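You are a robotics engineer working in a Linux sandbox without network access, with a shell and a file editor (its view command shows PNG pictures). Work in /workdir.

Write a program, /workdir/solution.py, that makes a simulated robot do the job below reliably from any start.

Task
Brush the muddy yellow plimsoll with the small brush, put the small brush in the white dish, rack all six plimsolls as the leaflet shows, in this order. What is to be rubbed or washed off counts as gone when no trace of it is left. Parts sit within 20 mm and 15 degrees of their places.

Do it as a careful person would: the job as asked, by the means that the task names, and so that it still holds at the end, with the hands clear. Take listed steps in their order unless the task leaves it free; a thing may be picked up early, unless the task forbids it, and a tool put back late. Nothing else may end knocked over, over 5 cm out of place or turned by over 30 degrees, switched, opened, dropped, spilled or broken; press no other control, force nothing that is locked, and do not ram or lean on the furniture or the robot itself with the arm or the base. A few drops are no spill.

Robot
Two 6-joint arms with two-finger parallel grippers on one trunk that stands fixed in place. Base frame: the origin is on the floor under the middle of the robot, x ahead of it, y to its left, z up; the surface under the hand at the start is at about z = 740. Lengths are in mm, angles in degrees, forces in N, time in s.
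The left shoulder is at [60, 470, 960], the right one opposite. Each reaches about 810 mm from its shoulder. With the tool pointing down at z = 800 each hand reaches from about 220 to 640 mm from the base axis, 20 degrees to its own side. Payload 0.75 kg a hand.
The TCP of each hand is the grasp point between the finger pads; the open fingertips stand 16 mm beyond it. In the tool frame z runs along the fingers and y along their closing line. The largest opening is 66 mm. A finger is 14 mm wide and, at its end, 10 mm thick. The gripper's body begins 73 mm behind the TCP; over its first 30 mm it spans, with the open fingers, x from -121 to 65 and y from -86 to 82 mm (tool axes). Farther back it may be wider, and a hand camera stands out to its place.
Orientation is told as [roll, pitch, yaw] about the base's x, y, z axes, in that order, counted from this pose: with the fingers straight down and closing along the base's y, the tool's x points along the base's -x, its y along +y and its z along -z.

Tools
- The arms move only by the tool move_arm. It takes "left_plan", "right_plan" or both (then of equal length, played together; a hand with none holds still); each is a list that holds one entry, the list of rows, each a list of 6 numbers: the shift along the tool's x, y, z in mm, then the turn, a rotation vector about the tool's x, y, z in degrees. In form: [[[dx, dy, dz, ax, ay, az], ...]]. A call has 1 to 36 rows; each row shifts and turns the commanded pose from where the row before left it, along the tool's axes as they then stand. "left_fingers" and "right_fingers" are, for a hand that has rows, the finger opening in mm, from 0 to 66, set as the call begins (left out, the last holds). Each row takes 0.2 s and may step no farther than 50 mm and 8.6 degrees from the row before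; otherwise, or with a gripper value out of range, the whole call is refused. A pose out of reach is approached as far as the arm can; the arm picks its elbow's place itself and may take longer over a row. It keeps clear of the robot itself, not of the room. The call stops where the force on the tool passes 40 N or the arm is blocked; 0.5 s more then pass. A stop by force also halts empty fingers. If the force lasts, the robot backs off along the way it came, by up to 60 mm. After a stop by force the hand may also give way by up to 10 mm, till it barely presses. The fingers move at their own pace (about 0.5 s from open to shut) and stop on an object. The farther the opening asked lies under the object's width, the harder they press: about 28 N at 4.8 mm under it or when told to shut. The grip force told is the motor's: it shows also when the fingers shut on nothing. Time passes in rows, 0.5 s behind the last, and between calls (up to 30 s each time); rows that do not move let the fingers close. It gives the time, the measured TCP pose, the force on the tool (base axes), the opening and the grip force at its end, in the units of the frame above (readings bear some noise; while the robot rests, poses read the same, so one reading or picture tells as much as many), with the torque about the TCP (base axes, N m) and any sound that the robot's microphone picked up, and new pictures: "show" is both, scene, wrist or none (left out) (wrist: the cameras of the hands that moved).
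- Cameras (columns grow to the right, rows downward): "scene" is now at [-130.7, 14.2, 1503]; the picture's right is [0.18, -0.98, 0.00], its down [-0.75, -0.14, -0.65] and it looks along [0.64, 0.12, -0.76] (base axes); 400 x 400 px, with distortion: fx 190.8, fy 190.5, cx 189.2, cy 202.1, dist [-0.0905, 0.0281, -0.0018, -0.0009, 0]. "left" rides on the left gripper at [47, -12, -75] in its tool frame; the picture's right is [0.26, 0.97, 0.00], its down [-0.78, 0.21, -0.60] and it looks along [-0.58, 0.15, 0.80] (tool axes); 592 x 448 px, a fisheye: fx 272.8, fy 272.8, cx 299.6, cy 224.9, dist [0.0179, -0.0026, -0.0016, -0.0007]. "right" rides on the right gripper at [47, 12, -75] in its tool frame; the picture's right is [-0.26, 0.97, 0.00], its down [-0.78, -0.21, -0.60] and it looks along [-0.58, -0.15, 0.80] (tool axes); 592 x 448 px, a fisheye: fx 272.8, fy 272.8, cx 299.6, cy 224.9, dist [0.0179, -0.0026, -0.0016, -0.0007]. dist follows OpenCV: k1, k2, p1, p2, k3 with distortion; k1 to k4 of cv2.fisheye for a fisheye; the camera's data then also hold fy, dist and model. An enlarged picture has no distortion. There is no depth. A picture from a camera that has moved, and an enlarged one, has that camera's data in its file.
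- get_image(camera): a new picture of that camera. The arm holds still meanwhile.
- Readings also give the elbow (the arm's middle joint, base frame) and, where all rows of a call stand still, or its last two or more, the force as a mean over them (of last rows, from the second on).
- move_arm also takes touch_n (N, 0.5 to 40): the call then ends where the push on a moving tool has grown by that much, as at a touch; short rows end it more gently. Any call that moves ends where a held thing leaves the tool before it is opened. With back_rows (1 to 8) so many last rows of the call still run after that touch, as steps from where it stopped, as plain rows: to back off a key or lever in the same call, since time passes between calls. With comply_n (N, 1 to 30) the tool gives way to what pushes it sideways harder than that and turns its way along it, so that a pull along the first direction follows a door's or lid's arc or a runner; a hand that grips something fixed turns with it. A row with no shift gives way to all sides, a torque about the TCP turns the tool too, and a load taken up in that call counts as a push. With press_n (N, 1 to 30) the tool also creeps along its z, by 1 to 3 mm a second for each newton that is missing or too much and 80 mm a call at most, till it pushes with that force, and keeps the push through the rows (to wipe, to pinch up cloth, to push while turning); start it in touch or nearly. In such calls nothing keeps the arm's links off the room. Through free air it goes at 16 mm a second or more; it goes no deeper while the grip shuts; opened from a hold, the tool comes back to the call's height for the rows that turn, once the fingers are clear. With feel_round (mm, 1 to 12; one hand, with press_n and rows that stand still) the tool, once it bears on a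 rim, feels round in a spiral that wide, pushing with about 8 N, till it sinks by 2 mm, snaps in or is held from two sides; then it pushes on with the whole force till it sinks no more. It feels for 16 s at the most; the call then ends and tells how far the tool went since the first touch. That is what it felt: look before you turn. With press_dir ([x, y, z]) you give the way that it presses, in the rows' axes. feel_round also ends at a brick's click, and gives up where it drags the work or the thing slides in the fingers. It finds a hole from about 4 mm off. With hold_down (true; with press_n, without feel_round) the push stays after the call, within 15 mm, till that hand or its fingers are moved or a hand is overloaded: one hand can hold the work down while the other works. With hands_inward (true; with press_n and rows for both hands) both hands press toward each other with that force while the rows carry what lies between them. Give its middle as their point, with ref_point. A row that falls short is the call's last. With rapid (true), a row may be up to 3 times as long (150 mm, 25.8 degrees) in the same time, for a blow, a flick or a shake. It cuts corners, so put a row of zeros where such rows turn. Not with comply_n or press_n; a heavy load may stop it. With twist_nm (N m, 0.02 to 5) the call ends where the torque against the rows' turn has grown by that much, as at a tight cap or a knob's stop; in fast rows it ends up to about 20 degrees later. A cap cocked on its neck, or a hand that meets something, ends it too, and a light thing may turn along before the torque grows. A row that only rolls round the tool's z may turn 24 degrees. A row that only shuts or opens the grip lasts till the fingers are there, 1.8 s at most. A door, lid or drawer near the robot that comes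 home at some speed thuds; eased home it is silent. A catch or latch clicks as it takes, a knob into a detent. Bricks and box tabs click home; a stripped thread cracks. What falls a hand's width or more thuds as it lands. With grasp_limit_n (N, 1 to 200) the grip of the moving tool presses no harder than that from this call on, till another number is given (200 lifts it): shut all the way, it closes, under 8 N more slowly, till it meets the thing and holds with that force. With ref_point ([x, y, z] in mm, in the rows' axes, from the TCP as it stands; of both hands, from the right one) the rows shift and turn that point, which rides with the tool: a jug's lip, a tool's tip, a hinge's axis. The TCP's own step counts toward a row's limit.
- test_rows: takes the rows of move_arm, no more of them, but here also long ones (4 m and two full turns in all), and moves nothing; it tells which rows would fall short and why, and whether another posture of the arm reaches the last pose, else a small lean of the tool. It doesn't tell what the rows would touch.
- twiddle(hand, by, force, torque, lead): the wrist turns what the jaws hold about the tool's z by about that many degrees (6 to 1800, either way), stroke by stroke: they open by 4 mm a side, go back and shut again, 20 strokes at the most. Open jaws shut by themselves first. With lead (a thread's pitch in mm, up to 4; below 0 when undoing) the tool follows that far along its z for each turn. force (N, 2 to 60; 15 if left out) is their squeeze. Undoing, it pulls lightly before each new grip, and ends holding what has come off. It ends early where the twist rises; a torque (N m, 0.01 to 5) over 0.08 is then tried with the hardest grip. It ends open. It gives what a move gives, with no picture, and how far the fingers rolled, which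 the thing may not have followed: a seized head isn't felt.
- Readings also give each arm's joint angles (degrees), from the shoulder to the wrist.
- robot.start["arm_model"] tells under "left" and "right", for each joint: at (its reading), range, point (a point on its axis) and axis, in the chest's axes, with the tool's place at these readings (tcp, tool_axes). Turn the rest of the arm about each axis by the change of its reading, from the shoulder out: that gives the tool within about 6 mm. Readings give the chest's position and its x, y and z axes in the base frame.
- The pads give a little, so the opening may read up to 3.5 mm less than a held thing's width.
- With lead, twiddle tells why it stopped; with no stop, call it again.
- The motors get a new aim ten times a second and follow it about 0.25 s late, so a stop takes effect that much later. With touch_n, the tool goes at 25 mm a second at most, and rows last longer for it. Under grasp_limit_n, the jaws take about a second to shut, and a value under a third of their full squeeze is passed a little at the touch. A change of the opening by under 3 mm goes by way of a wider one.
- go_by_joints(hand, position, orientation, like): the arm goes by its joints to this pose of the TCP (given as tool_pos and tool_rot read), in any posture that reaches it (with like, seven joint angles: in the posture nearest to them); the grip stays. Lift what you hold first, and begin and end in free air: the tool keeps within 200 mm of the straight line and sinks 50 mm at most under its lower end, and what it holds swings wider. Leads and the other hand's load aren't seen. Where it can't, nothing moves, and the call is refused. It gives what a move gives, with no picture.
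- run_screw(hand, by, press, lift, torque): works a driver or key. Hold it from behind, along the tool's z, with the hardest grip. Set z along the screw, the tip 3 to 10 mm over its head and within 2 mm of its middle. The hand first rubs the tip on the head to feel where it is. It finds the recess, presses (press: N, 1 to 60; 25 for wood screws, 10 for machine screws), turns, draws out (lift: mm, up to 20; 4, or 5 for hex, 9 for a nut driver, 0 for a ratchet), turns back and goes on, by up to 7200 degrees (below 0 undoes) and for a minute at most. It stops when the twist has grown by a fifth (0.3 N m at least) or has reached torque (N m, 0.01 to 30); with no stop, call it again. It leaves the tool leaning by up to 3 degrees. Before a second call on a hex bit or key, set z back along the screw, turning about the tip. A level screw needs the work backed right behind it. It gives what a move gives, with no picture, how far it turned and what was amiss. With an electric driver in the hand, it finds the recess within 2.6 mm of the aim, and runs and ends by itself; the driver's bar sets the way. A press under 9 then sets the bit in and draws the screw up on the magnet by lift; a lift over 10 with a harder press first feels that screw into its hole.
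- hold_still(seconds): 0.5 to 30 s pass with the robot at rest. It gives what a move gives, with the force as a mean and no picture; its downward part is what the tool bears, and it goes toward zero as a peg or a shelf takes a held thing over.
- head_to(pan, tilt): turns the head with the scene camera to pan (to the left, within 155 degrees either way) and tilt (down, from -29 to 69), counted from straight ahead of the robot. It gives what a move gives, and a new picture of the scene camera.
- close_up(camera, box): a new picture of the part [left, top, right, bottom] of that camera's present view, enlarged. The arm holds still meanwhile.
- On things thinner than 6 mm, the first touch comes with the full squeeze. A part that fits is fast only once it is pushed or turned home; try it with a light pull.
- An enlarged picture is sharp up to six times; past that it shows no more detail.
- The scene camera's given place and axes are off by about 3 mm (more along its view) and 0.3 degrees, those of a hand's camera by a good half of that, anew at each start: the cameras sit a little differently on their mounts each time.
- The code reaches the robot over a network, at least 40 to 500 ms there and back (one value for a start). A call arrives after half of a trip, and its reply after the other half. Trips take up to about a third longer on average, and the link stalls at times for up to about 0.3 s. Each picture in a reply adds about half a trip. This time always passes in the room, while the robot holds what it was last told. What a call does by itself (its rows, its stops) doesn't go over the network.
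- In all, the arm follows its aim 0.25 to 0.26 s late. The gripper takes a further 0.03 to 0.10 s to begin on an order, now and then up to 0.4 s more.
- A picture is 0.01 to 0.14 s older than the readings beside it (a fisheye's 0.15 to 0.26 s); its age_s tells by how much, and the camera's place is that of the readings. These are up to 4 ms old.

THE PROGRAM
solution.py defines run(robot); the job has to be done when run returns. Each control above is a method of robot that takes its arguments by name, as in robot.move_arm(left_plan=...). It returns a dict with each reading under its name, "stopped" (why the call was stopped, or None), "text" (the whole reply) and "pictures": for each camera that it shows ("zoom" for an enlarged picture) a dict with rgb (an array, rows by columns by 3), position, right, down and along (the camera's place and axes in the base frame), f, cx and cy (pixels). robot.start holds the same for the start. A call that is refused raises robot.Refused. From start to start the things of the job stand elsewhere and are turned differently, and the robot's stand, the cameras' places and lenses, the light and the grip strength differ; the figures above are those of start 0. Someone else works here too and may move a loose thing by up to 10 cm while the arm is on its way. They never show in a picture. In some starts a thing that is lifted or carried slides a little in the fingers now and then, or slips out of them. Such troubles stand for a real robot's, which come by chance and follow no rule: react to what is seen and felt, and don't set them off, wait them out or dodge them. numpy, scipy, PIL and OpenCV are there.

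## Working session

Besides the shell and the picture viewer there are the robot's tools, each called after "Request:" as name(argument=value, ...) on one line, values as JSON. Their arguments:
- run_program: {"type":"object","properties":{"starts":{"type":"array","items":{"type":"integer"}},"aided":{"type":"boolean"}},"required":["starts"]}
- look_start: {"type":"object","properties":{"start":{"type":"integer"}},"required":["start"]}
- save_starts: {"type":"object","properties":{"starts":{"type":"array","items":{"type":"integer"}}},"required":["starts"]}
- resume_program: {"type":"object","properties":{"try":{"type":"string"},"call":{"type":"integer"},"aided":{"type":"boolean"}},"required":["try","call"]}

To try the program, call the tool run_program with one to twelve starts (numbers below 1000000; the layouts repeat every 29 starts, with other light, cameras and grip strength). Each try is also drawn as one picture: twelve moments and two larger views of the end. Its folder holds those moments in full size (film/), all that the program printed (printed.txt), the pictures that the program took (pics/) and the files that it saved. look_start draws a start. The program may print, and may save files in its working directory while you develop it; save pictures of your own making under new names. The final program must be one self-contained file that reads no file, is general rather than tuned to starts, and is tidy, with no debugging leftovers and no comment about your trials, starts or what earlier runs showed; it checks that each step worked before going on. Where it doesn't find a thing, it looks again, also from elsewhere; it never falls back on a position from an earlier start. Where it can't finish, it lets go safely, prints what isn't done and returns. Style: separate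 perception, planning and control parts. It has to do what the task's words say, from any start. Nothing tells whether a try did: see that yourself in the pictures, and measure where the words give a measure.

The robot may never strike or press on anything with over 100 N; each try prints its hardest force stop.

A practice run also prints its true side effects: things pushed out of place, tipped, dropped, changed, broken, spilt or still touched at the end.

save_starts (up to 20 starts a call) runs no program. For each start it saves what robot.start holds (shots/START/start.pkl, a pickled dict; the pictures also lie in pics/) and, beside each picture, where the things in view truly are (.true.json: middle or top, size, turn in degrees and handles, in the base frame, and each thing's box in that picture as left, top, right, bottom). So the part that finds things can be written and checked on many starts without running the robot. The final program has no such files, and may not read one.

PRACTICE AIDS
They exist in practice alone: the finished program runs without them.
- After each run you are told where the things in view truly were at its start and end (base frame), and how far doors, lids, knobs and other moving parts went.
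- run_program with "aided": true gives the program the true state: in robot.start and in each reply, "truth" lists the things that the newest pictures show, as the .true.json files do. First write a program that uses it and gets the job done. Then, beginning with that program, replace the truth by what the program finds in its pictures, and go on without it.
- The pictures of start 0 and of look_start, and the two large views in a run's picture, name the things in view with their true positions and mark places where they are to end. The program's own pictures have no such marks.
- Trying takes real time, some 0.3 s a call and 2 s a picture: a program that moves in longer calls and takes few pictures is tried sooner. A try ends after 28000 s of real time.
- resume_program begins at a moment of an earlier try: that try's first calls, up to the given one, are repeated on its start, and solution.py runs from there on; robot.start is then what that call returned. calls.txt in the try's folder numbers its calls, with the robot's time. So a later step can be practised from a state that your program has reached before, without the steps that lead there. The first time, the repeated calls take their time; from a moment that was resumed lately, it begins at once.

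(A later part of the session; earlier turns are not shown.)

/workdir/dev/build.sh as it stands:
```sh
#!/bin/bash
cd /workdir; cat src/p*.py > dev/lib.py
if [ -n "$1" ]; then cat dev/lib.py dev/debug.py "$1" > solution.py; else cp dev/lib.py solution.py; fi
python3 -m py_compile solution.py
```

```bash
cd /workdir; cat src/p4a_planning.py
```

```text
# =============================================================================
# Planning: grasps, places and paths
# =============================================================================

JOINT_LOW = np.array([-170, -90, 30, -130, 18, -170])
JOINT_HIGH = np.array([170, 66, 160, 130, 120, 170])
LEANS = (0, 10, -10, 20, -20, 30, -30, 40, -40)
HOVER = 70.0
DETOUR = 3.0        # the cost of setting a thing down on the way
HARDLY = 14.0       # the cost above which a thing that is in the hand is rather taken anew
STROKE = 16.0       # how far the brush goes to either side
SLOPE = 11.0        # of the brush's face, down towards the toe
ROLL = 55.0         # how far the hand can roll sideways before its body meets the table
DRAW = 50.0         # how far it is then drawn away sideways from a thing that it has stood up
PLAY = 16.0         # by how much the fingers are wider than what they come down on
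PARKED = {"left": shift(250, 600, 1080) @ POINTING_DOWN, "right": shift(250, -560, 1080) @ POINTING_DOWN}


def raised(pose, height):
    return shift(z=height) @ pose


def hand_points(opening):
    return np.vstack([finger_points(opening), BODY_SKIN])


OPEN_HAND = hand_points(FULLY_OPEN)


def grasps_of(shape, leans=LEANS):
    """(cost, tool pose in the thing's frame): across its width, leaning along its length."""
    grasps = [(cost + (lean / 25) ** 2, hold @ turn(Y, lean) @ turn(Z, flip) @ POINTING_DOWN)
              for cost, hold in shape.holds for lean in leans for flip in (0, 180)]
    return [(cost, grasp) for cost, grasp in grasps
            if min(solid.distance(carry(grasp, BODY_SKIN)).min() for solid in shape.solids) > 6]


class Obstacles:
    """A snapshot of placed solids above the table."""

    def __init__(self, parts):
        self.parts = [(inverse(pose), solid) for pose, solid in parts]
        corners = [carry(pose, solid.corners) for pose, solid in parts]
        self.low = np.array([c.min(0) for c in corners]).reshape(-1, 3)
        self.high = np.array([c.max(0) for c in corners]).reshape(-1, 3)

    def distance(self, pose, points, enough=30.0):
        """The least distance of the placed points from any solid, up to what is enough."""
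        points = carry(pose, points)
        low, high, least = self.low - enough, self.high + enough, enough
        for k in np.flatnonzero(((low < points.max(0)) & (high > points.min(0))).all(1)):
            back, solid = self.parts[k]
            near = points[((points > low[k]) & (points < high[k])).all(1)]
            least = solid.distance(carry(back, near)).min(initial=least)
        return least

    def clearance(self, pose, points, enough=30.0):
        """The same, and from the table, whose level is known better."""
        return min(self.distance(pose, points, enough), 2 * ((points @ pose[Z, :3]).min() + pose[Z, 3] - TABLE_Z))


@dataclass
class Place:
    """A pose for a thing, in the frame of the thing that it goes on or into."""
    base: str
    pose: np.ndarray
    cost: float = 0.0
    contact: float = None   # for brushing: where along its length the brush bears, amid its strokes
    sweep: tuple = ((0, 0, 0),)     # the shifts, in the thing's axes, that the hand goes through there

    def where(self, world):
        return world.pose(self.base) @ self.pose


@dataclass
class Leg:
    """One hand takes a thing, with the tool at `grasp` in the thing's frame, to a goal or to a stop on the way."""
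    hand: str
    grasp: np.ndarray
    place: Place
    cost: float
    final: bool = True


class Planner:
    def __init__(self, world):
        self.world = world
        self.setbacks = []      # (hand, tool pose) where something has gone wrong

    def solids(self, but=()):
        return self.world.solids([name for name in self.world.things if name not in but]) + [(np.eye(4), STAND)]

    def obstacles(self, but=(), arm=None):
        return Obstacles(self.solids(but) + (self.world.arm_solids(arm) if arm else []))

    def reach(self, hand, tool):
        """The joint readings for a tool pose, or None where the arm would be near a limit or its stand."""
        joints = self.world.joints_for(hand, tool)
        if joints is None or (joints < JOINT_LOW).any() or (joints > JOINT_HIGH).any():
            return None
        if STAND.distance(tool[:3, 3]) < 200 and STAND.distance(carry(tool_at(hand, joints), OPEN_HAND)).min() < 4:
            return None
        return joints

    # ---- grasps

    def strain(self, hand, tool):
        """A cost for being at a pose and above it: for a stretched arm, and for setbacks there."""
        low = self.reach(hand, tool)
        high = None if low is None else self.reach(hand, raised(tool, HOVER))
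        if high is None or abs(high - low).max() > 45:
            return np.inf
        stretch = sum(np.interp(q[2], (30, 50), (1, 0)) + np.interp(q[4], (18, 35), (1, 0)) for q in (low, high)) / 2
        return stretch + sum(1.5 for who, pose in self.setbacks if who == hand
                             and np.linalg.norm((pose - tool)[:2, 3]) < 25 and gap(pose, tool)[1] < 12)

    @staticmethod
    def tightness(tool, points, obstacles):
        """A cost for coming down to a pose with open fingers; infinite where the hand would touch."""
        room = 12.0
        for height in (0, 20, 40):
            room = obstacles.clearance(raised(tool, height), points, room)
            if room <= 2:
                return np.inf
        return ((12 - room) / 4) ** 2

    def options(self, name):
        """(cost, hand, grasp) for each way to hold a thing; the first is the present one, if it is held."""
        thing = self.world.things[name]
        present = [(0, thing.hand, inverse(self.world.grip(name)))] if thing.hand else []
        return present + [(cost, hand, grasp) for cost, grasp in grasps_of(thing.shape) for hand in HANDS]

    def holding(self, name, options, poses, obstacles, spent=0, limit=np.inf, wary=1):
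        """What each option has cost so far, plus having the thing at some poses; infinite past a limit."""
        points = hand_points(self.world.things[name].shape.width + PLAY)
        costs = spent + np.array([cost / 2 for cost, _, _ in options])
        for k, (_, hand, grasp) in enumerate(options):
            if costs[k] < limit:
                costs[k] += wary * max(self.strain(hand, pose @ grasp) for pose in poses)
            if costs[k] < limit:
                costs[k] += max(self.tightness(pose @ grasp, points, obstacles) for pose in poses)
        return np.where(costs < limit, costs, np.inf)

    def taking(self, name, options):
        """The cost of each option with the thing where it is."""
        if self.world.things[name].hand:
            return np.r_[0, np.full(len(options) - 1, np.inf)]
        return self.holding(name, options, [self.world.pose(name)], self.obstacles([name]))

    def leaving(self, name, options, place, spent=0, limit=np.inf):
        """What each option has cost so far, plus having the thing at a place."""
        obstacles = self.obstacles([name] if place.base == "rack" else [name, place.base])
        poses, spent = [place.where(self.world) @ shift(*end) for end in place.sweep], spent + place.cost
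        if place.contact is None:
            return self.holding(name, options, poses, obstacles, spent, limit)
        levers = np.array([grasp[X, 3] - place.contact for _, _, grasp in options])
        return self.holding(name, options, poses, obstacles, spent + (levers / 12) ** 2, limit, wary=3)

    def straight_leg(self, name, options, spent, goals, limit=np.inf):
        """The cheapest leg that ends at one of the goals; its hand is None if none costs less than a limit."""
        best = Leg(None, None, None, limit)
        for goal in sorted(goals, key=lambda goal: goal.cost):
            costs = self.leaving(name, options, goal, spent, best.cost)
            if costs.min() < best.cost:
                best = Leg(*options[np.argmin(costs)][1:], goal, costs.min())
        return best

    def next_leg(self, name, goals):
        """The first leg of the cheapest way to one of the goals: straight there, or by way of a stop."""
        options = self.options(name)
        taking = self.taking(name, options)
        best = self.straight_leg(name, options, taking, goals)
        if best.cost < (HARDLY if self.world.things[name].hand else taking.min() + DETOUR + 1):
            return best
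        easiest = self.straight_leg(name, options, 0, goals).cost
        ending = np.min([self.leaving(name, options, goal, 0, easiest + 4) for goal in goals] or [np.inf], axis=0)
        stops = self.free_places(name)
        for stop in stops:
            if best.cost <= taking.min() + easiest + DETOUR + 2 * stop.cost + 1:
                break
            second = self.leaving(name, options, stop, ending + DETOUR, best.cost - taking.min()).min()
            costs = self.leaving(name, options, stop, taking + second, best.cost)
            if costs.min() < best.cost:
                best = Leg(*options[np.argmin(costs)][1:], stop, costs.min(), final=False)
        if best.hand or np.isinf(easiest):
            return best
        stops = [stop for stop in stops if max(gap(stop.where(self.world), self.world.pose(name))) > 40]
        return replace(self.straight_leg(name, options, taking, stops), final=False)

    # ---- free places

    def free_places(self, name, on_rack=True, middle=0, span=200):
        """Roomy places on the table or on the rack, between the arms or about some other y; the best first."""
        shape, rack, ground = self.world.things[name].shape, self.world.pose("rack"), self.world.ground
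        obstacles, places = self.obstacles([name]), []
        for x, y, yaw in grid(np.arange(200, 600, 25), np.arange(-span, span + 1, 25), np.arange(-180, 180, 22.5)):
            pose = flat(x, middle + y, TABLE_Z, yaw)
            if ground.distance(carry(pose, shape.skin)).max() < 0:
                room = min(obstacles.distance(raised(pose, height), shape.skin, 28) for height in (0, 40))
                if room > 12:
                    places.append(Place("rack", inverse(rack) @ pose, (28 - room) / 28 + abs(y) / 400))
        beside = self.obstacles([name, "rack"])
        for y, yaw, flip in grid(np.arange(-200, 201, 25), (-40, -20, 0, 20, 40), (0, 180)):
            pose = flat(2, y, RACK.TOP, yaw + flip)
            if on_rack and abs((rack @ pose)[Y, 3]) < 120 and beside.distance(rack @ pose, shape.skin) > 20:
                places.append(Place("rack", pose, 1 + abs(yaw) / 80))
        return sorted(places, key=lambda place: place.cost)

    def place_nearby(self, name):
        """A free place for a held thing that its hand gets to with little ado; None if there is none."""
        pose, options = self.world.pose(name), self.options(name)[:1]
        places = self.free_places(name, on_rack=not self.world.things[name].loose, middle=pose[Y, 3])
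        ways = [np.dot(gap(pose, place.where(self.world)), (1 / 100, 1 / 60)) for place in places]
        places = [replace(place, cost=place.cost + way) for place, way in zip(places, ways)]
        return self.straight_leg(name, options, 0, places).place

    def righting_leg(self, name):
        """The cheapest leg that ends with a tipped thing rolled nearly upright, just above a free place."""
        shape, options = self.world.things[name].shape, self.options(name)
        side = np.sign(shape.roll)
        rolled = turn(X, side * (90 - ROLL) - shape.roll)
        rolled = raised(rolled, 16 - carry(rolled, shape.skin)[:, Z].min())
        sweep = (0, 0, 0), rolled[Y, :3] * side * DRAW
        places = [replace(place, pose=place.pose @ rolled, sweep=sweep)
                  for place in self.free_places(name, False, self.world.pose(name)[Y, 3], 500)]
        return self.straight_leg(name, options, self.taking(name, options), places)

    # ---- paths

    def lifted(self, hand, tool, height, drawn_in):
        """Joints for the tool at least so high and drawn in towards the shoulder, further if need be."""
        inward = unit((SHOULDER[hand][:3, 3] - tool[:3, 3]) * (1, 1, 0))
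        for far in np.arange(drawn_in, drawn_in + 160, 20):
            joints = self.reach(hand, shift(*inward * far) @ raised(tool, max(0, height - tool[Z, 3])))
            if joints is not None:
                return joints
        return None

    def line(self, hand, goals):
        """Joint waypoints that take the tool straight from pose to pose."""
        path = []
        for start, goal in zip([self.world.tool(hand), *goals], goals):
            far, turned = gap(start, goal)
            parts = np.linspace(0, 1, int(max(far / 10, turned / 4)) + 2)[1:]
            path += [self.world.joints_for(hand, blend(start, goal, part)) for part in parts]
        if any(joints is None for joints in path):
            raise Trouble(f"the {hand} hand can't reach that far")
        return path

    def bulk(self, hand, opening):
        """Points on a hand and its load, in the tool's frame."""
        held = self.world.held_by(hand)
        load = [carry(self.world.grip(held), self.world.things[held].shape.skin)] if held else []
        return np.vstack([hand_points(opening), *load])

    def way_up(self, hand, but=()):
        """The nearest pose that the hand and its load can slide to and rise from; None if there is none."""
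        tool, points = self.world.tool(hand), self.bulk(hand, self.world.stances[hand].opening)
        obstacles = self.obstacles([self.world.held_by(hand), "dish", *but])
        snug = min(obstacles.distance(tool, points), 2) - 2
        offsets = np.unique(np.r_[-24:25:6, -132:133:12])
        for x, y, yaw in sorted(grid(offsets, offsets, np.arange(-80, 81, 20)), key=np.linalg.norm):
            aside = nudge(tool, np.array([x, y, 0, 0, 0, yaw]))
            parts = np.linspace(0, 1, int(np.linalg.norm((x, y, yaw)) / 5) + 2)[1:]
            if (all(obstacles.distance(raised(aside, height), points, 4) > 2 for height in (24, 8, 16, 34, 46, 60))
                    and np.isfinite(self.strain(hand, aside))
                    and all(obstacles.distance(blend(tool, aside, part), points, 4) > snug for part in parts)):
                return aside
        return None

    def headroom(self, hand):
        """How far a loaded hand can go straight down before it or its load meets something."""
        tool, points = self.world.tool(hand), self.bulk(hand, self.world.stances[hand].opening)
        obstacles, to_table = self.obstacles([self.world.held_by(hand)]), carry(tool, points)[:, Z].min() - TABLE_Z
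        return next((depth for depth in np.arange(0, to_table, 2)
                     if obstacles.distance(raised(tool, -depth), points) < -2), to_table)

    def route(self, hand, goal, opening):
        """Joint waypoints that take the hand and its load to a pose, clear of everything."""
        world = self.world
        start, first, last = world.tool(hand), world.stances[hand].joints, self.reach(hand, goal)
        if last is None:
            raise Trouble(f"the {hand} hand can't reach that far")
        points, obstacles = self.bulk(hand, opening), self.obstacles([world.held_by(hand)], other(hand))
        ends = [(tool[:3, 3], obstacles.clearance(tool, points) - 3) for tool in (start, goal)]

        def spare(path):
            least = np.inf
            for a, b in zip([first] + path, path):
                for joints in np.linspace(a, b, int((abs(b - a) / (2, 2, 2, 5, 4, 6)).max()) + 2)[1:]:
                    tool = world.tool_for(hand, joints)
                    needed = min(22, *(room + np.linalg.norm(tool[:3, 3] - end) / 8 for end, room in ends))
                    least = min(least, obstacles.clearance(tool, points) - needed)
                    if least < -12:
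                        return least
            return least

        paths = [[last]]
        for drawn_in, height in itertools.product((0, 70, 150), (870, 910, 950, 1000, 1060)):
            out, back = (self.lifted(hand, tool, height, drawn_in) for tool in (start, goal))
            paths += [[joints for joints in via if joints is not None] + [last] for via in ([out], [back], [out, back])]
        best, most = None, -12
        for path in paths:
            room = spare(path)
            if room >= 0:
                return path
            if room > most:
                best, most = path, room
        if best is None:
            raise Trouble(f"no clear path was found for the {hand} hand")
        return best

    # ---- looking

    def lookouts(self, hand, point):
        """Tool poses from which the hand's camera sees a point, each from another side."""
        towards = (point - SHOULDER[hand][:3, 3]) * (1, 1, 0)
        bearing = np.degrees(np.arctan2(towards[Y], towards[X]))
        spot = SHOULDER[hand][:3, 3] + unit(towards) * np.clip(np.linalg.norm(towards) - 60, 300, 500)
        return [flat(spot[X], spot[Y], height, bearing + yaw) @ POINTING_DOWN
                for height, yaw in ((960, 0), (925, 50), (925, -50))]

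    def viewpoint(self, hand, name):
        """A tool pose nearby from which the camera looks past the hand's load at a shoe's toe, or None."""
        world, held = self.world, self.world.held_by(hand)
        tool, shoe, best = world.tool(hand), world.pose(name), (np.inf, None)
        toe, rest = carry(shoe, oval(30, 32, 25, 12) + (55, 0, 0)), carry(shoe, oval(62, 24, 30, 12) - (12, 0, 0))
        cap = (shoe @ turn(Y, 25))[:3, Z]
        own = (finger_solids(np.eye(4), world.stances[hand].opening)
               + [(world.grip(held), solid) for solid in world.things[held].shape.solids])
        others = world.solids(set(world.things) - {name, held})
        for yaw, x, y, height in grid((0, 40, -40), np.arange(-120, 121, 20), np.arange(-120, 121, 20), (105, 135)):
            pose = nudge(tool, np.array([x, y, TABLE_Z + height - tool[Z, 3], 0, 0, yaw]))
            camera = pose @ world.mounts[hand]
            sight = unit(toe.mean(0) - camera[:3, 3])
            cost = 2 + sight @ cap - sight @ camera[:3, Z] + np.hypot(x, y) / 1000 + abs(yaw) / 200
            if cost < best[0] and self.reach(hand, pose) is not None:
                points = np.vstack([toe, rest])
                hidden = unit(points - camera[:3, 3]) @ camera[:3, Z] < 0.66
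                for place, solid in others + [(pose @ place, solid) for place, solid in own]:
                    hidden |= solid.hides(carry(inverse(place), camera[:3, 3]), carry(inverse(place), points))
                if not hidden[:len(toe)].any() and cost + hidden.mean() < best[0]:
                    best = cost + hidden.mean(), pose
        return best[1]

    def out_of_the_way(self, hand):
        """Where a hand waits: parked if it is empty, else over its own end of the table with its load level."""
        if not self.world.held_by(hand):
            return PARKED[hand]
        tool, ends = self.world.tool(hand), self.world.ground.corners[:, Y]
        spot = np.array([310, np.clip(-400 * MIRROR[hand], ends.min() + 30, ends.max() - 30), TABLE_Z + 140])
        for yaw in sorted(range(-180, 180, 30), key=abs):
            pose = nudge(tool, np.r_[spot - tool[:3, 3], 0, 0, yaw])
            if self.reach(hand, pose) is not None:
                return pose
        return tool

    # ---- brushing

    def brushing_places(self, name, askews=(0, 14, -14, 28, -28)):
        """Places for the brush across a shoe's toe, where its strokes stay clear of all else.

        Strokes along the shoe would shove it away, and a hold far from the contact lets the brush swing.
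        """
        shoe, obstacles = self.world.things[name].shape, self.obstacles([name, "brush"])
        tilt = turn(Y, SLOPE)
        height = ((shoe.toe[shoe.toe[:, X] > 34] - shoe.TOE_MIDDLE) @ tilt[:3, Z]).max()
        places = [Place(name, shift(*shoe.TOE_MIDDLE) @ tilt @ flat(0, 0, height, across + askew) @ shift(x=-contact),
                        (askew / 14) ** 2 + (contact / 24) ** 2, contact, ((-STROKE, 0, 0), (STROKE, 0, 0)))
                  for across, askew, contact in grid((90, -90), askews, (0, 12, -12, 24, -24))]
        return [place for place in places
                if all(obstacles.clearance(place.where(self.world) @ shift(end, 0, -3), BRUSH.skin) > 6
                       for end in (-STROKE, STROKE))]

    def brushing_stop(self, name):
        """A place on the table where a shoe is so much easier to brush that it pays to move it; else None."""
        holds, options = self.options("brush"), self.options(name)
        taking, lifting = self.taking("brush", holds), self.taking(name, options)
        taker = holds[np.argmin(taking)][1]
        taking = np.minimum(taking, [taking.min() + DETOUR * (1.5 if hand == taker else 2.5) for _, hand, _ in holds])
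        best, least = None, self.straight_leg("brush", holds, taking, self.brushing_places(name)).cost - DETOUR
        for stop in self.free_places(name, on_rack=False):
            if least <= taking.min() + lifting.min() + stop.cost + 1.5:
                break
            moving = self.leaving(name, options, stop, lifting, least - taking.min()).min()
            if np.isfinite(moving):
                with self.world.supposing(name, stop.where(self.world)):
                    leg = self.straight_leg("brush", holds, taking + moving, self.brushing_places(name, [0]), least)
                if leg.hand:
                    best, least = stop, leg.cost
        return best


class Brushing:
    """Sets how hard to brush: as lightly as will do, since a hard stroke shoves the shoe along."""

    def __init__(self):
        self.depth, self.mud, self.touches, self.clean_looks = 3.5, None, 0, 0

    def note(self, mud, shoved):
        """Take in what a touch of the brush has done."""
        if shoved > 12:
            self.depth = max(self.depth - 1, 2)
        elif mud > 1 and self.mud - mud < 0.3:
            self.depth = min(self.depth + 1.5, 11)
        self.mud, self.touches = mud, self.touches + 1
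        self.clean_looks = self.clean_looks + 1 if mud < 1 else 0

    def done(self):
        """One more touch follows the first clean look, for traces too faint to be seen."""
        return self.clean_looks >= 2
```

```bash
cd /workdir; cat src/p2_shapes.py; cat dev/debug.py
```

```text
# =============================================================================
# Geometry: the things
#
# Each shape has its origin on the surface that it stands on, and gives
#   solids   convex parts, for clearance and for what hides what
#   marks    (tint, weight, points): the tints expected on it and around it
#   edges()  (tint, points, outward, along): where a tint ends, seen from an eye
# What is carried also gives its skin, its width between the fingers, and
#   holds    (cost, pose): where the TCP may take it, from straight above
# =============================================================================

def skyline(points, normals, eye, axes=(0, 1)):
    """The places where a gridded surface turns away from the eye."""
    facing = (normals * unit(eye - points)).sum(-1)
    both, found = np.concatenate([points, normals], -1), []
    for axis in axes:
        f, b = np.moveaxis(facing, axis, 0), np.moveaxis(both, axis, 0)
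        turns = f[:-1] * f[1:] < 0
        part = (f[:-1][turns] / (f[:-1][turns] - f[1:][turns]))[:, None]
        found.append(b[:-1][turns] * (1 - part) + b[1:][turns] * part)
    found = np.vstack(found)
    return found[:, :3], found[:, 3:], np.cross(found[:, 3:], eye - found[:, :3])


def oval(half_x, half_y, z, count=20):
    ring = compass(count)
    return np.c_[np.sign(ring) * np.abs(ring) ** 0.6 * (half_x, half_y), np.full(count, z)]


class Plimsoll:
    """Toe towards +x; side is 1 for a left shoe and -1 for a right one."""

    # x, inner y, outer y, top of the sole, top of the upper, lean, and two fullness exponents
    SECTIONS = np.array([
        [-73.6, -1.7, 4.2, 15.4, 42.7, -0.5, 0.51, 0.81],
        [-71.6, -9.3, 11.0, 15.4, 45.4, -0.3, 0.47, 0.83],
        [-66.0, -15.4, 16.7, 15.0, 45.1, 0.0, 0.41, 0.84],
        [-56.0, -19.0, 20.2, 14.0, 42.9, -0.1, 0.41, 0.81],
        [-42.0, -18.6, 20.8, 13.2, 41.2, -0.7, 0.45, 0.74],
        [-26.0, -16.4, 21.1, 12.8, 45.8, -2.0, 0.56, 0.74],
        [-12.0, -15.4, 21.8, 12.8, 43.3, -1.5, 0.61, 0.69],
        [2.0, -18.3, 24.0, 13.0, 34.6, -0.4, 0.67, 0.55],
        [18.0, -23.2, 25.8, 12.6, 33.7, -0.6, 0.72, 0.60],
        [34.0, -25.4, 24.8, 12.2, 32.3, -0.2, 0.77, 0.69],
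        [46.0, -26.1, 22.9, 12.3, 30.1, -0.2, 0.80, 0.74],
        [55.6, -24.7, 18.7, 12.4, 26.4, 0.1, 0.82, 0.75],
        [64.0, -20.5, 13.0, 12.6, 23.5, 0.0, 0.85, 0.75],
        [71.0, -14.0, 6.0, 13.0, 19.5, 0.0, 0.85, 0.75],
        [75.0, -6.0, -2.0, 13.0, 14.5, 0.0, 0.85, 0.75]])
    CANVAS_END, TOE_MIDDLE = 11, np.array([52.0, 0, 28])
    yaws = np.arange(-180, 180, 10)
    width = 39.0

    def __init__(self, colour, side):
        self.colour, self.side = colour, side
        self.canvas, self.normals, lengthwise, across = self.surface(0, self.CANVAS_END, 34, 25)
        self.hems = [(np.s_[:, 0], -across, lengthwise), (np.s_[:, -1], across, lengthwise),
                     (np.s_[-1, :], lengthwise, across)]
        whole = self.surface(0, len(self.SECTIONS) - 1, len(self.SECTIONS), 7)[0]
        self.solids = [Solid(np.vstack([part.reshape(-1, 3), part[:, [0, -1]].reshape(-1, 3) * (1, 1, 0)]))
                       for part in (whole[[0, 2, 3, 5, 6]], whole[[6, 8, 10, 12, 14]])]
        self.uppers = [Solid(whole[rows].reshape(-1, 3)) for rows in ([0, 2, 3, 5, 6], [6, 7], [7, 8, 10, 11])]
        self.sole = Solid(np.vstack([whole[:, [0, -1]].reshape(-1, 3) * (0.97, 0.85, z) for z in (0, 0.8)]))
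        self.skin = np.vstack([solid.skin(14) for solid in self.solids])
        self.toe = self.surface(8, 14, 30, 41)[0].reshape(-1, 3)
        self.holds = [(cost, shift(x, side * y, 24))
                      for cost, x, y in ((0, -25, 2.3), (0.2, -38, 1.4), (0.6, -50, 0.8))]
        self.anchor = colour, np.array([25.0, 0, 30])
        self.marks = [(colour, 1.0, self.canvas[2::3, 4:21:4].reshape(-1, 3)),
                      ("white", 0.3, grid((61, 67), np.array([-12, -4, 4]) * side, [22])),
                      (colour, -0.8, oval(90, 42, 25))]

    def surface(self, first, last, rows, columns):
        """Points, normals and both tangents of the upper between two of its sections."""
        loft = PchipInterpolator(np.arange(len(self.SECTIONS)), self.SECTIONS)
        x, inner, outer, sole, top, lean, a, b = loft(np.linspace(first, last, rows)).T[..., None]
        even = np.linspace(0, np.pi, columns)
        angle = even / 2 + np.pi * (1 - np.cos(even)) / 4
        c, rise = np.cos(angle), np.abs(np.sin(angle)) ** b
        y = (inner + outer) / 2 + (outer - inner) / 2 * np.sign(c) * np.abs(c) ** a + lean * rise
        points = np.stack([x + 0 * y, self.side * y, sole + (top - sole) * rise], -1)
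        lengthwise, across = np.gradient(points, axis=(0, 1))
        return points, unit(np.cross(across, lengthwise)) * self.side, lengthwise, across

    def edges(self, eye):
        points, outward, along = skyline(self.canvas, self.normals, eye)
        past = eye + 5 * (points + 2 * unit(outward) - eye)
        inner = np.any([part.hides(eye, past) for part in self.uppers], axis=0)
        parts = [(points[~inner], outward[~inner], along[~inner])]
        facing = (self.normals * unit(eye - self.canvas)).sum(-1)
        for hem, outward, along in self.hems:
            parts.append([a[hem][facing[hem] > 0.1] for a in (self.canvas, outward, along)])
        points, outward, along = (np.vstack(a) for a in zip(*parts))
        laces = (abs(points[:, Y]) < 11) & (points[:, Z] > 30) & (abs(points[:, X] + 20) < 42)
        shown = ~(laces | self.sole.hides(eye, points))
        return [(self.colour, points[shown], outward[shown], along[shown])]

    def tipped(self, up):
        """The shoe with its side towards up * y uppermost; it is held between its sole and its vamp."""
        outer = up == self.side
        flank = self.canvas[2::3, ::1 if outer else -1]
        marks = [(self.colour, 1.0, flank[:, 1:7:2].reshape(-1, 3)), ("white", 0.4, flank[:, 0] * (1, 1, 0.6))]
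        holds = [(cost, (x, up * 9, 17)) for cost, x in ((0, 16), (0.2, 26), (0.5, 6))]
        return Tipped(self, up * 115, 0, marks, holds, 34.0)


def toe_shift(before, after):
    """How far a shoe's toe has moved between two of its poses."""
    return np.linalg.norm(carry(after, Plimsoll.TOE_MIDDLE) - carry(before, Plimsoll.TOE_MIDDLE))


class Slab:
    """A block of one tint with rounded corners and edges: the brush's back, the dish's rim."""

    yaws = np.arange(-180, 180, 10)

    def __init__(self, tint, half_x, half_y, corner, low, high, fillet):
        self.tint = tint
        centres = np.array([(1, 1), (-1, 1), (-1, -1), (1, -1), (1, 1)]) * (half_x - corner, half_y - corner)
        ring = []
        for k, (a, b) in enumerate(zip(centres, centres[1:])):
            ring += [(*a, 90 * k + angle) for angle in (0, 30, 60, 90)]
            parts = np.linspace(0, 1, int(np.linalg.norm(b - a) / 4))[1:-1]
            ring += [(*(a + (b - a) * part), 90 * k + 90) for part in parts]
        x, y, bearing = np.array(ring).T[..., None]
        bearing, rise = np.radians(bearing), np.radians([-90, -60, -30, -1, 1, 30, 60, 90])
        self.normals = np.stack(np.broadcast_arrays(
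            np.cos(bearing) * np.cos(rise), np.sin(bearing) * np.cos(rise), np.sin(rise)), -1)
        self.points = fillet * self.normals + np.stack(np.broadcast_arrays(
            x + (corner - fillet) * np.cos(bearing), y + (corner - fillet) * np.sin(bearing),
            np.where(rise > 0, high - fillet, low + fillet)), -1)
        self.solids = [box((-half_x, half_x), (-half_y, half_y), (0, high))]
        self.anchor = tint, np.array([half_x - 5, 0, high])
        rim, outward = self.points[::3, 4], self.normals[::3, 4]
        self.marks = [(tint, 1.0, rim - 5 * outward), (tint, -0.9, rim + 14 * outward)]

    def edges(self, eye):
        return [(self.tint, *skyline(self.points, self.normals, eye, axes=(1,)))]


class Brush(Slab):
    """A wooden back on grey bristles, which hide its underside."""

    def __init__(self):
        super().__init__("wood", 52.5, 18.3, 8.4, 16.6, 31.5, 3.5)
        self.normals[:, 0] = -self.normals[:, 3]
        self.core = box((-49, 49), (-14.5, 14.5), (0, 29))
        self.skin, self.width = self.solids[0].skin(12), 36.6
        self.holds = [((x / 24) ** 2, shift(x, 0, 24)) for x in (0, -15, 15, -30, 30, -40, 40)]

    def edges(self, eye):
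        points, outward, along = skyline(self.points, self.normals, eye)
        shown = ~self.core.hides(eye, points)
        return [(self.tint, points[shown], outward[shown], along[shown])]

    def tipped(self):
        """The brush on its side; it is held between its back and its bristles."""
        marks = [(tint, weight, grid(np.linspace(-42, 42, 8), [y], zs))
                 for tint, weight, y, zs in (("wood", 1.0, 18.3, (22, 26)), ("steel", 0.6, 16, (4, 10)))]
        return Tipped(self, 83, 0, marks, [((x / 24) ** 2, (x, 13, 15.7)) for x in (0, -15, 15, -30, 30)], 31.5)


class Tipped:
    """A shape that lies rolled over on its side, in a frame that stands level on the table."""

    yaws = np.arange(-180, 180, 10)

    def __init__(self, upright, roll, pitch, marks, holds, width):
        """The marks, and the points to hold it by, are told in the upright shape's frame."""
        self.upright, self.roll, self.width = upright, roll, width
        self.lie = turn(Y, pitch) @ turn(X, roll)
        skin = carry(self.lie, upright.skin)
        self.lie[1:3, 3] = -(skin[:, Y].min() + skin[:, Y].max()) / 2, -skin[:, Z].min()
        self.skin = carry(self.lie, upright.skin)
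        self.solids = [Solid(carry(self.lie, solid.corners)) for solid in upright.solids]
        self.holds = [(cost, self.lie @ shift(*point) @ turn(X, -90 * np.sign(roll))) for cost, point in holds]
        self.marks = [(tint, weight, carry(self.lie, points)) for tint, weight, points in marks]
        tint, _, points = self.marks[0]
        self.anchor = tint, points[len(points) // 2]
        self.marks.append((tint, -0.8, oval(*(self.skin.max(0)[:2] + 16), 25)))

    def edges(self, eye):
        turned = self.lie[:3, :3].T
        return [(tint, carry(self.lie, points), outward @ turned, along @ turned)
                for tint, points, outward, along in self.upright.edges(carry(inverse(self.lie), eye))]


class Rack:
    """Four bars along y; the front rail, at -x, bears a red, a yellow and a blue strip."""

    BARS_X, BAR_Z, BAR_RADIUS = (-54.4, -16.2, 22.0, 57.4), 58.3, 5.0
    STRIP_X, STRIP_Z, STRIP_HALF = -78.0, (34.7, 56.9), 73.3
    STRIP_Y = {"red": 165.0, "yellow": 0.0, "blue": -165.0}
    HALF_DEPTH, HALF_WIDTH, PAIR_HALF = 74.0, 255.3, 36.5
    TOP = BAR_Z + BAR_RADIUS
    yaws = np.arange(-30, 31, 2)

    def __init__(self):
        self.solids = [Solid([(x + a, y, self.BAR_Z + b) for a, b in compass(8) * 5.2 for y in (-250, 250)])
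                       for x in self.BARS_X]
        self.solids.append(box((self.STRIP_X, -72), (-250, 250), (33, 59)))
        for y in (-self.HALF_WIDTH, self.HALF_WIDTH):
            self.solids.append(box((-70, 70), (y - 7.5, y + 7.5), (43, 64)))
            self.solids += [prism(compass(8) * radius + (x, y), (0, height))
                            for x in (-self.HALF_DEPTH, self.HALF_DEPTH) for radius, height in ((10.5, 69), (13.5, 7))]
        self.anchor = "yellow", np.array([self.STRIP_X, 0, 46])
        self.marks = [(colour, 1.0, grid([self.STRIP_X], y + np.linspace(-66, 66, 12), [46]))
                      for colour, y in self.STRIP_Y.items()]
        self.marks.append(("steel", 1.0, grid(self.BARS_X, np.linspace(-220, 220, 7), [self.BAR_Z])))

    def edges(self, eye):
        bars = grid(self.BARS_X, np.linspace(-230, 230, 21), [self.BAR_Z])
        out = unit(np.cross(eye - bars, (0, 1, 0)))
        out = np.vstack([out, -out])
        found = [("steel", np.vstack([bars, bars]) + out * self.BAR_RADIUS, out, 0 * out + (0, 1, 0))]
        for colour, y in self.STRIP_Y.items():
            if unit(eye - (self.STRIP_X, y, 46))[X] < -0.15:
                long = grid([self.STRIP_X], y + np.linspace(-66, 66, 10), self.STRIP_Z)
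                short = grid([self.STRIP_X], (y - self.STRIP_HALF, y + self.STRIP_HALF), np.linspace(39, 53, 6))
                outward = np.vstack([(long - (0, 0, 46)) * (0, 0, 1), (short - (0, y, 0)) * (0, 1, 0)])
                found.append((colour, np.vstack([long, short]), outward, np.cross(outward, (1, 0, 0))))
        return found

    def place_of(self, shoe):
        """Where the leaflet shows a shoe: over its colour's strip, heel to the front, left shoe at left."""
        return shift(0, self.STRIP_Y[shoe.colour] + shoe.side * self.PAIR_HALF, self.TOP)


class Leaflet:
    """A card that leans back towards +x from its lower edge."""

    HALF_WIDTH, UP = 210.0, np.array([134.0, 0, 265])
    yaws = np.arange(-24, 25, 4)

    def __init__(self):
        self.solids = [Solid([(x, y, z) for x, z in ((0, 0), (134, 265), (193, 0)) for y in (-210, 210)])]
        self.anchor = "white", self.at([0.96], [-60])[0]
        self.marks = [("white", 1.0, np.vstack([self.at([0.96], np.linspace(-190, 0, 8)),
                                                self.at(np.linspace(0.5, 0.9, 5), (-202, 202))])),
                      ("white", -1.0, np.vstack([self.at([1.05], np.linspace(-190, 190, 8)),
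                                                 self.at(np.linspace(0.5, 0.9, 5), (-224, 224))]))]

    def at(self, heights, ys):
        return np.array([self.UP * h + (0, y, 0) for h in heights for y in ys])

    def edges(self, eye):
        top = self.at([1], np.linspace(-200, 200, 20))
        sides = self.at(np.linspace(0.05, 0.95, 14), (-self.HALF_WIDTH, self.HALF_WIDTH))
        outward = np.vstack([0 * top + self.UP, sides * (0, 1, 0)])
        return [("white", np.vstack([top, sides]), outward, np.cross(outward, np.cross(self.UP, (0, 1, 0))))]


BRUSH = Brush()
DISH = Slab("white", 77.0, 45.5, 17.5, 10.0, 16.8, 1.6)
RACK = Rack()
LEAFLET = Leaflet()
DISH_FLOOR = 4.0
COLOURS = ("red", "yellow", "blue")     # in the order of the leaflet's steps
PLIMSOLLS = {f"{word} {colour} plimsoll": Plimsoll(colour, side)
             for colour in COLOURS for word, side in (("left", 1), ("right", -1))}
SHAPES = {"rack": RACK, "leaflet": LEAFLET, "dish": DISH, **PLIMSOLLS, "brush": BRUSH}
TIPPED = {"brush": [BRUSH.tipped()], **{name: [shoe.tipped(1), shoe.tipped(-1)] for name, shoe in PLIMSOLLS.items()}}


# ---- development only
import pickle, time
def overlay(world, view, scale=2, names=None):
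    im = cv2.resize(view.rgb, None, fx=scale, fy=scale)
    m = cv2.resize(view.covered, None, fx=scale, fy=scale) > 0.5
    im[m] = im[m] * 0.7 + np.array([0, 0, 60])
    for name in names or world.things:
        local = world.seen_from(view, [name], world.values)[0]
        for tint, p, o, a in world.things[name].shape.edges(inverse(local)[:3, 3]):
            q = carry(local, p)
            for uv in view.pixels(q[unit(q)[:, 2] > 0.2]):
                cv2.circle(im, tuple(np.clip(np.round((uv + .5) * scale - .5), -999, 9999).astype(int)), 1, (0, 255, 0), -1)
    return im

np.set_printoptions(precision=1, suppress=True, linewidth=200)
class Spy:
    """Wraps the robot: logs calls."""
    def __init__(self, robot):
        self.robot, self.start, self.Refused, self.log, self.truth = robot, robot.start, robot.Refused, [], {}
    def __getattr__(self, name):
        def call(**k):
            r = getattr(self.robot, name)(**k)
            self.n = len(self.log) + 1
            self.log.append((name, k, r))
            for t in r.get('truth', []) or []:
                if 'centre' in t: self.truth[t['name'].replace('muddy', 'left')] = t
            if name == 'move_arm':
                h = 'left' if 'left_plan' in k else 'right'
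                print(f"  #{self.n} t{r['t']:.0f} {h} rows {len(k[h+'_plan'][0])} pos {r[h+'_tool_pos']} F {r[h+'_ft_force']} w {r[h+'_gripper_width']} g {r[h+'_grasp_force']}", r['stopped'] or '', *[l for l in r['text'].splitlines() if 'sound' in l or 'reach' in l])
            return r
        return call
def dump(world, view, tag):
    state = dict(values=world.values, spread=world.spread, slots=world.slots, things={n: (t.anchor, t.hand) for n, t in world.things.items()},
                 stances={h: s.__dict__ for h, s in world.stances.items()})
    if view is not None:
        state['view'] = {k: v for k, v in view.__dict__.items() if k not in ('tints', 'rgb', 'covered', 'stances')}
        state['view_stances'] = {h: s.__dict__ for h, s in view.stances.items()}
        state['rgb'] = cv2.imencode('.jpg', view.rgb, [cv2.IMWRITE_JPEG_QUALITY, 97])[1]
        state['covered'] = cv2.imencode('.png', view.covered.astype(np.uint8))[1]
    pickle.dump(state, open(tag + '.pkl', 'wb'))
_obs = World.observe
_count = [0]
def _observe(self, view, *a, **k):
    fit = _obs(self, view, *a, **k)
    _count[0] += 1
    print(f"  obs {_count[0]} {view.camera}", ' '.join(f"{''.join(w[0] for w in n.split()) if ' ' in n else n}:{a}/{b}" for n, (a, b) in fit.counts.items() if b > 10),
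          *[f"grip {step_between(t.anchor, self.grip(n))}" for n, t in self.things.items() if t.hand])
    cv2.imwrite(f'obs{_count[0]:03d}.jpg', overlay(self, view, 1)[:, :, ::-1])
    dump(self, view, f'obs{_count[0]:03d}')
    return fit
World.observe = _observe
_follow = Motion.follow
def _fo(self, hand, path, *a, **k):
    _follow(self, hand, path, *a, **k)
    s = self.world.stances[hand]; arm = self.arms[hand]
    with np.printoptions(precision=2):
        print('     miss', (tool_at(hand, s.joints) - tool_at(hand, path[-1]))[:3, 3].round(1), 'q', s.joints.round(), 'run', arm.run.round(1), 'lag', arm.aimed - s.joints)
Motion.follow = _fo
LAGS = []
_learn = Arm.learn
def _le(self, stance):
    LAGS.append((self.hand, stance.joints, self.run.copy(), self.aimed - stance.joints, self.opening)); pickle.dump(LAGS, open('lags.pkl', 'wb'))
    _learn(self, stance)
Arm.learn = _le
def rectify(world, view, name, scale=8):
    """The toe of a shoe seen from straight above."""
    shape = world.things[name].shape
    P = shape.surface(8, 14, 200, 200)[0].reshape(-1, 3)
    from scipy.interpolate import griddata
    xs, ys = np.meshgrid(np.arange(20, 78, 1 / scale), np.arange(29, -29, -1 / scale))
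    z = griddata(P[::7, :2], P[::7, 2], (xs, ys), fill_value=12)
    return sample(view.rgb, view.pixels(carry(world.seen_from(view, [name], world.values)[0], np.stack([xs, ys, z], -1))))

def short(n): return ''.join(w[0] for w in n.split()) if ' ' in n else n
def desc(p): return f"({p[0,3]:.0f},{p[1,3]:.0f},{p[2,3]-740:.0f} y{yaw_of(p):.0f} t{tilt_of(p):.0f})"
def wrap(cls, name, before=None, after=None):
    orig = getattr(cls, name)
    def f(self, *a, **k):
        t0 = time.process_time()
        if before: before(self, *a, **k)
        r = orig(self, *a, **k)
        if after: after(self, r, time.process_time() - t0, *a, **k)
        return r
    setattr(cls, name, f)
wrap(Planner, 'next_leg', after=lambda s, l, t, n, g: print(f"LEG {short(n)} from {desc(s.world.pose(n))} {l.hand} cost {l.cost:.1f} final {l.final} to {desc(l.place.where(s.world))} grasp x {l.grasp[0,3]:.0f} axis {l.grasp[:3,2]} [{t:.0f}s]" if l.hand else "LEG none"))
wrap(PushPlanner, 'plan', after=lambda s, p, t: print("PUSH", p and f"{p.hand} open {p.opening} {p.start[:3,3]} -> {p.end[:3,3]} axis {p.start[:3,2].round(2)} from {desc(s.chart.frame @ flat(0,0,0,np.degrees(s.state[2])))} expect {desc(p.outcome)} [{t:.0f}s]"))
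wrap(Handling, 'push', after=lambda s, r, t, n, p: print("PUSHED to", n in s.world.things and desc(s.world.pose(n))))
wrap(Handling, 'place', after=lambda s, r, t, h, n, p: print("PLACED", short(n), step_between(p.where(s.world), s.world.pose(n))))
wrap(Job, 'take_stock', after=lambda s, r, t: print("STOCK", *[short(n) + desc(s.world.pose(n)) for n in s.world.things]))
_toes = []
def _mud(s, r, t, v, n):
    print(f"MUD {r:.2f} {short(n)} {v.camera} at {desc(s.pose(n))}")
    _toes.append(rectify(s, v, n)); cv2.imwrite('toe.png', np.hstack(_toes)[:, :, ::-1])
wrap(World, 'mud', after=_mud)
def _srch(s, r, t, v, n, *a):
    _count[1] += 1
    print(f"  search {_count[1]} {v.camera} {short(n)}", desc(s.pose(n)) if r else 'none', f'[{t:.1f}s]')
    if not r: dump(s, v, f'srch{_count[1]:03d}')
_count.append(0)
wrap(World, 'search', after=_srch)
wrap(World, 'search_near', after=lambda s, r, t, v, n, l: print(f"NEAR obs{_count[0]} {short(n)} least {l:.2f} {r} {desc(s.pose(n))} [{t:.1f}s]"))
_run = run
def run(robot):
    t0 = time.process_time()
    _run(Spy(robot))
    print('CPU', time.process_time() - t0)
wrap(Planner, 'brushing_stop', after=lambda s, r, t, n: print("STOP", r and desc(r.where(s.world)), f'[{t:.0f}s]'))
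wrap(Handling, 'scrub', before=lambda s, h, p, d: print(f"SCRUB {h} depth {d} bearing {yaw_of(p.pose):.0f} contact {p.contact} hold {inverse(s.world.grip('brush'))[0,3]:.0f}"))
wrap(Planner, 'righting_leg', after=lambda s, l, t, n: print(f"RIGHT {short(n)} roll {s.world.things[n].shape.roll} from {desc(s.world.pose(n))} {l.hand} cost {l.cost:.1f} to {desc(l.place.where(s.world))} grasp x {l.grasp[0,3]:.0f} axis {l.grasp[:3,2]} [{t:.0f}s]" if l.hand else "RIGHT none"))
```

```bash
cd /workdir; cp -r src bak/src_ctx7; ./dev/build.sh dev/e0.py; cat dev/log.sh
```

```text
#!/bin/bash
for d in /workdir/runs/$1*; do echo "== $d"; grep -vE "^  (#|obs|   miss|search [0-9]+ scene)" $d/printed.txt | cut -c1-${2:-200}; done
```

Request:
run_program(starts=[49], aided=true)

```text
start 49: the program ran to its end; ended at 1392 s after 383 calls; force stops 0; side effects: none; picture: runs/029_start49/film.png
truly, at the start (base frame, mm): small brush middle [603.0, -96.0, 756.0], turned -4.0 degrees; muddy yellow plimsoll middle [334.0, 157.0, 763.0], turned 175.0 degrees; dish top [553.0, -259.0, 744.0], turned -103.0 degrees; left red plimsoll middle [341.0, -159.0, 763.0], turned -26.0 degrees; right red plimsoll middle [357.0, 366.0, 763.0], turned -176.0 degrees; right yellow plimsoll middle [366.0, 262.0, 763.0], turned -178.0 degrees; left blue plimsoll middle [378.0, 55.0, 763.0], turned 160.0 degrees; right blue plimsoll middle [365.0, 545.0, 763.0], turned 26.0 degrees; white dish middle [553.0, -259.0, 748.0], turned -103.0 degrees
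truly, at the end (base frame, mm): small brush middle [698.0, -82.0, 756.0], turned 13.0 degrees; muddy yellow plimsoll middle [334.0, 157.0, 763.0], turned 175.0 degrees; dish top [553.0, -259.0, 744.0], turned -103.0 degrees; left red plimsoll middle [341.0, -159.0, 763.0], turned -26.0 degrees; right red plimsoll middle [357.0, 366.0, 763.0], turned -176.0 degrees; right yellow plimsoll middle [366.0, 262.0, 763.0], turned -178.0 degrees; left blue plimsoll middle [378.0, 55.0, 763.0], turned 160.0 degrees; right blue plimsoll middle [365.0, 545.0, 763.0], turned 26.0 degrees
ouble: no way was found to move the brush
  obs 107 scene dish:93/94 lrp:47/47 brush:22/24
  obs 108 scene dish:23/23 lrp:93/93
  obs 109 scene rack:59/67 rrp:103/110 ryp:97/105 rbp:36/36
  obs 110 scene rack:57/57 lyp:99/108 ryp:97/105 lbp:65/75
  obs 111 scene rack:83/90 rrp:103/110 lyp:99/108 ryp:97/105
  obs 112 scene rack:82/84 lyp:85/91 lbp:90/108
  obs 113 scene rack:13/14 rrp:30/36 rbp:93/101
  obs 114 scene rack:55/56 dish:31/31 lbp:14/22 brush:68/73
STOCK rack(528,214,-0 y1 t1) leaflet(711,221,0 y-1 t0) dish(552,-245,1 y-13 t1) lrp(340,-148,1 y-25 t1) rrp(350,377,0 y-176 t0) lyp(330,168,0 y176 t0) ryp(360,273,0 y-178 t0) lbp(375,66,0 y161 t0) rbp(355,556,-0 y27 t0) brush(696,-67,-0 y-166 t0)
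PUSH None
STOP None [2s]
PUSH None
LEG none
trouble: no way was found to move the brush
  obs 115 scene dish:93/94 lrp:47/47 brush:22/24
  obs 116 scene dish:23/23 lrp:93/93
  obs 117 scene rack:59/67 rrp:103/110 ryp:97/105 rbp:36/36
  obs 118 scene rack:57/57 lyp:99/108 ryp:97/105 lbp:66/75
  obs 119 scene rack:83/90 rrp:103/110 lyp:99/108 ryp:97/105
  obs 120 scene rack:83/84 lyp:85/91 lbp:89/108
  obs 121 scene rack:13/14 rrp:30/36 rbp:94/101
  obs 122 scene rack:55/56 dish:31/31 lbp:14/22 brush:68/73
STOCK rack(528,213,-0 y1 t1) leaflet(711,221,0 y-1 t0) dish(552,-245,1 y-13 t1) lrp(340,-148,1 y-25 t1) rrp(350,377,0 y-176 t0) lyp(330,168,0 y176 t0) ryp(360,273,0 y-178 t0) lbp(375,66,0 y161 t0) rbp(355,556,-0 y27 t1) brush(696,-67,-0 y-166 t0)
PUSH None
STOP None [2s]
PUSH None
LEG none
trouble: no way was found to move the brush
  obs 123 scene dish:93/94 lrp:47/47 brush:22/24
  obs 124 scene dish:23/23 lrp:93/93
  obs 125 scene rack:59/67 rrp:103/110 ryp:97/105 rbp:36/36
  obs 126 scene rack:57/57 lyp:100/108 ryp:97/105 lbp:66/75
  obs 127 scene rack:83/90 rrp:103/110 lyp:99/108 ryp:97/105
  obs 128 scene rack:83/84 lyp:85/91 lbp:90/108
  obs 129 scene rack:13/14 rrp:30/36 rbp:94/101
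  obs 130 scene rack:55/56 dish:31/31 lbp:14/22 brush:67/73
STOCK rack(528,213,-0 y1 t1) leaflet(711,221,0 y-1 t0) dish(552,-245,1 y-13 t1) lrp(340,-148,1 y-25 t1) rrp(350,377,0 y-176 t0) lyp(330,168,0 y176 t0) ryp(360,273,0 y-178 t0) lbp(375,66,0 y161 t0) rbp(355,556,-0 y27 t1) brush(696,-67,-0 y-166 t0)
PUSH None
STOP None [2s]
PUSH None
LEG none
trouble: no way was found to move the brush
Not done: brush the muddy plimsoll; put the brush in the dish; rack the red plimsolls; rack the yellow plimsolls; rack the blue plimsolls; see that all is in its place
CPU 754.802461468
```

```bash
cd /workdir; dev/log.sh 029 220 | head -50
```

```text
== /workdir/runs/029_start49
STOCK rack(527,214,0 y1 t0) leaflet(710,222,0 y-1 t0) dish(552,-245,-0 y-13 t0) lrp(340,-148,0 y-25 t0) rrp(350,377,0 y-176 t0) lyp(329,168,0 y176 t0) ryp(360,273,0 y-178 t0) lbp(375,66,-0 y161 t0) rbp(355,557,-0 y27 t0)
MUD 2.96 lyp scene at (330,168,0 y176 t0)
MUD 0.10 ryp scene at (360,273,0 y-178 t0)
PUSH right open 57 [499.9 -97.7 762. ] -> [ 532.1 -129.   762. ] axis [-0.  0. -1.] from (600,-82,0 y-3 t0) expect (619,-89,0 y19 t0) [17s]
  search 13 right brush none [1.0s]
  search 14 right brush (600,-82,-0 y-3 t0) [1.2s]
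PUSHED to (600,-82,-0 y-3 t0)
PUSH right open 57 [500.3 -95.5 762. ] -> [ 532.5 -126.8  762. ] axis [-0.  0. -1.] from (600,-82,0 y-3 t0) expect (620,-89,0 y19 t0) [15s]
  search 15 right brush none [1.3s]
  search 16 right brush (600,-82,-0 y177 t0) [1.2s]
PUSHED to (600,-82,-0 y177 t0)
PUSH right open 57 [500.3 -93.5 774. ] -> [ 534.8 -127.   774. ] axis [ 0. -0. -1.] from (600,-82,0 y177 t0) expect (619,-89,0 y-161 t0) [15s]
  search 17 right brush (600,-82,-0 y177 t0) [1.3s]
PUSHED to (600,-82,-0 y177 t0)
PUSH right open 57 [500.3 -99.6 762. ] -> [ 532.5 -130.9  762. ] axis [-0.  0. -1.] from (600,-82,0 y177 t0) expect (618,-88,0 y-160 t0) [15s]
  search 18 right brush none [1.0s]
  search 19 right brush (600,-82,-0 y-3 t0) [1.2s]
PUSHED to (600,-82,-0 y-3 t0)
PUSH right open 57 [502.4 -93.3 776. ] -> [ 539.  -128.8  776. ] axis [-0.   0.3 -1. ] from (600,-82,0 y-3 t0) expect (619,-88,0 y21 t0) [15s]
  search 20 right brush (604,-81,-0 y-1 t0) [1.2s]
PUSHED to (604,-81,-0 y-1 t0)
PUSH right open 20 [ 530.1 -102.3  765.6] -> [ 545.2 -116.9  765.6] axis [-0.   0.3 -1. ] from (604,-81,0 y-1 t0) expect (610,-83,0 y6 t0) [16s]
  search 21 right brush none [1.1s]
  search 22 right brush (604,-83,-0 y179 t0) [1.2s]
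PUSHED to (604,-83,-0 y179 t0)
PUSH right open 57 [ 506.3 -100.1  774. ] -> [ 538.6 -131.4  774. ] axis [ 0. -0. -1.] from (604,-83,0 y179 t0) expect (621,-89,0 y-160 t0) [14s]
  search 23 right brush (604,-82,-0 y179 t0) [1.8s]
PUSHED to (604,-82,-0 y179 t0)
PUSH right open 57 [505.8 -89.9 770.4] -> [ 553.2 -135.9  770.4] axis [ 0.3  0.  -1. ] from (604,-82,0 y179 t0) expect (628,-90,0 y-150 t0) [37s]
  search 24 right brush (611,-82,-0 y-179 t0) [1.3s]
PUSHED to (611,-82,-0 y-179 t0)
PUSH right open 57 [512.6 -85.9 776. ] -> [ 538.4 -111.   776. ] axis [-0.   0.3 -1. ] from (611,-82,0 y-179 t0) expect (625,-87,0 y-162 t0) [14s]
  search 25 right brush (627,-83,-0 y-171 t0) [1.1s]
PUSHED to (627,-83,-0 y-171 t0)
PUSH right open 57 [ 553.5 -127.8  762.5] -> [ 575.  -148.7  762.5] axis [ 0.3  0.  -1. ] from (627,-83,0 y-171 t0) expect (634,-85,0 y-161 t0) [9s]
NEAR obs38 brush least 0.79 False (626,-85,-0 y-173 t0) [0.6s]
  search 26 right brush (628,-82,-0 y-176 t0) [1.2s]
PUSHED to (628,-82,-0 y-176 t0)
STOP None [2s]
PUSH right open 57 [530.4 -95.3 770.4] -> [ 552.  -116.2  770.4] axis [ 0.3  0.  -1. ] from (628,-82,0 y-176 t0) expect (637,-85,0 y-165 t0) [11s]
  search 27 right brush (636,-80,-0 y-172 t0) [1.2s]
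PUSHED to (636,-80,-0 y-172 t0)
PUSH right open 0 [ 566.1 -103.3  763. ] -> [ 587.6 -124.2  763. ] axis [ 0.3  0.  -1. ] from (636,-80,0 y-172 t0) expect (644,-83,0 y-161 t0) [14s]
  search 28 right brush none [1.2s]
  search 29 right brush (635,-82,-0 y6 t0) [1.2s]
PUSHED to (635,-82,-0 y6 t0)
PUSH right open 0 [561.2 -96.8 774.5] -> [ 580.6 -115.6  774.5] axis [ 0.3  0.  -1. ] from (635,-82,0 y6 t0) expect (642,-84,0 y15 t0) [16s]
  search 30 right brush (636,-81,-0 y-173 t0) [1.5s]
PUSHED to (636,-81,-0 y-173 t0)
```

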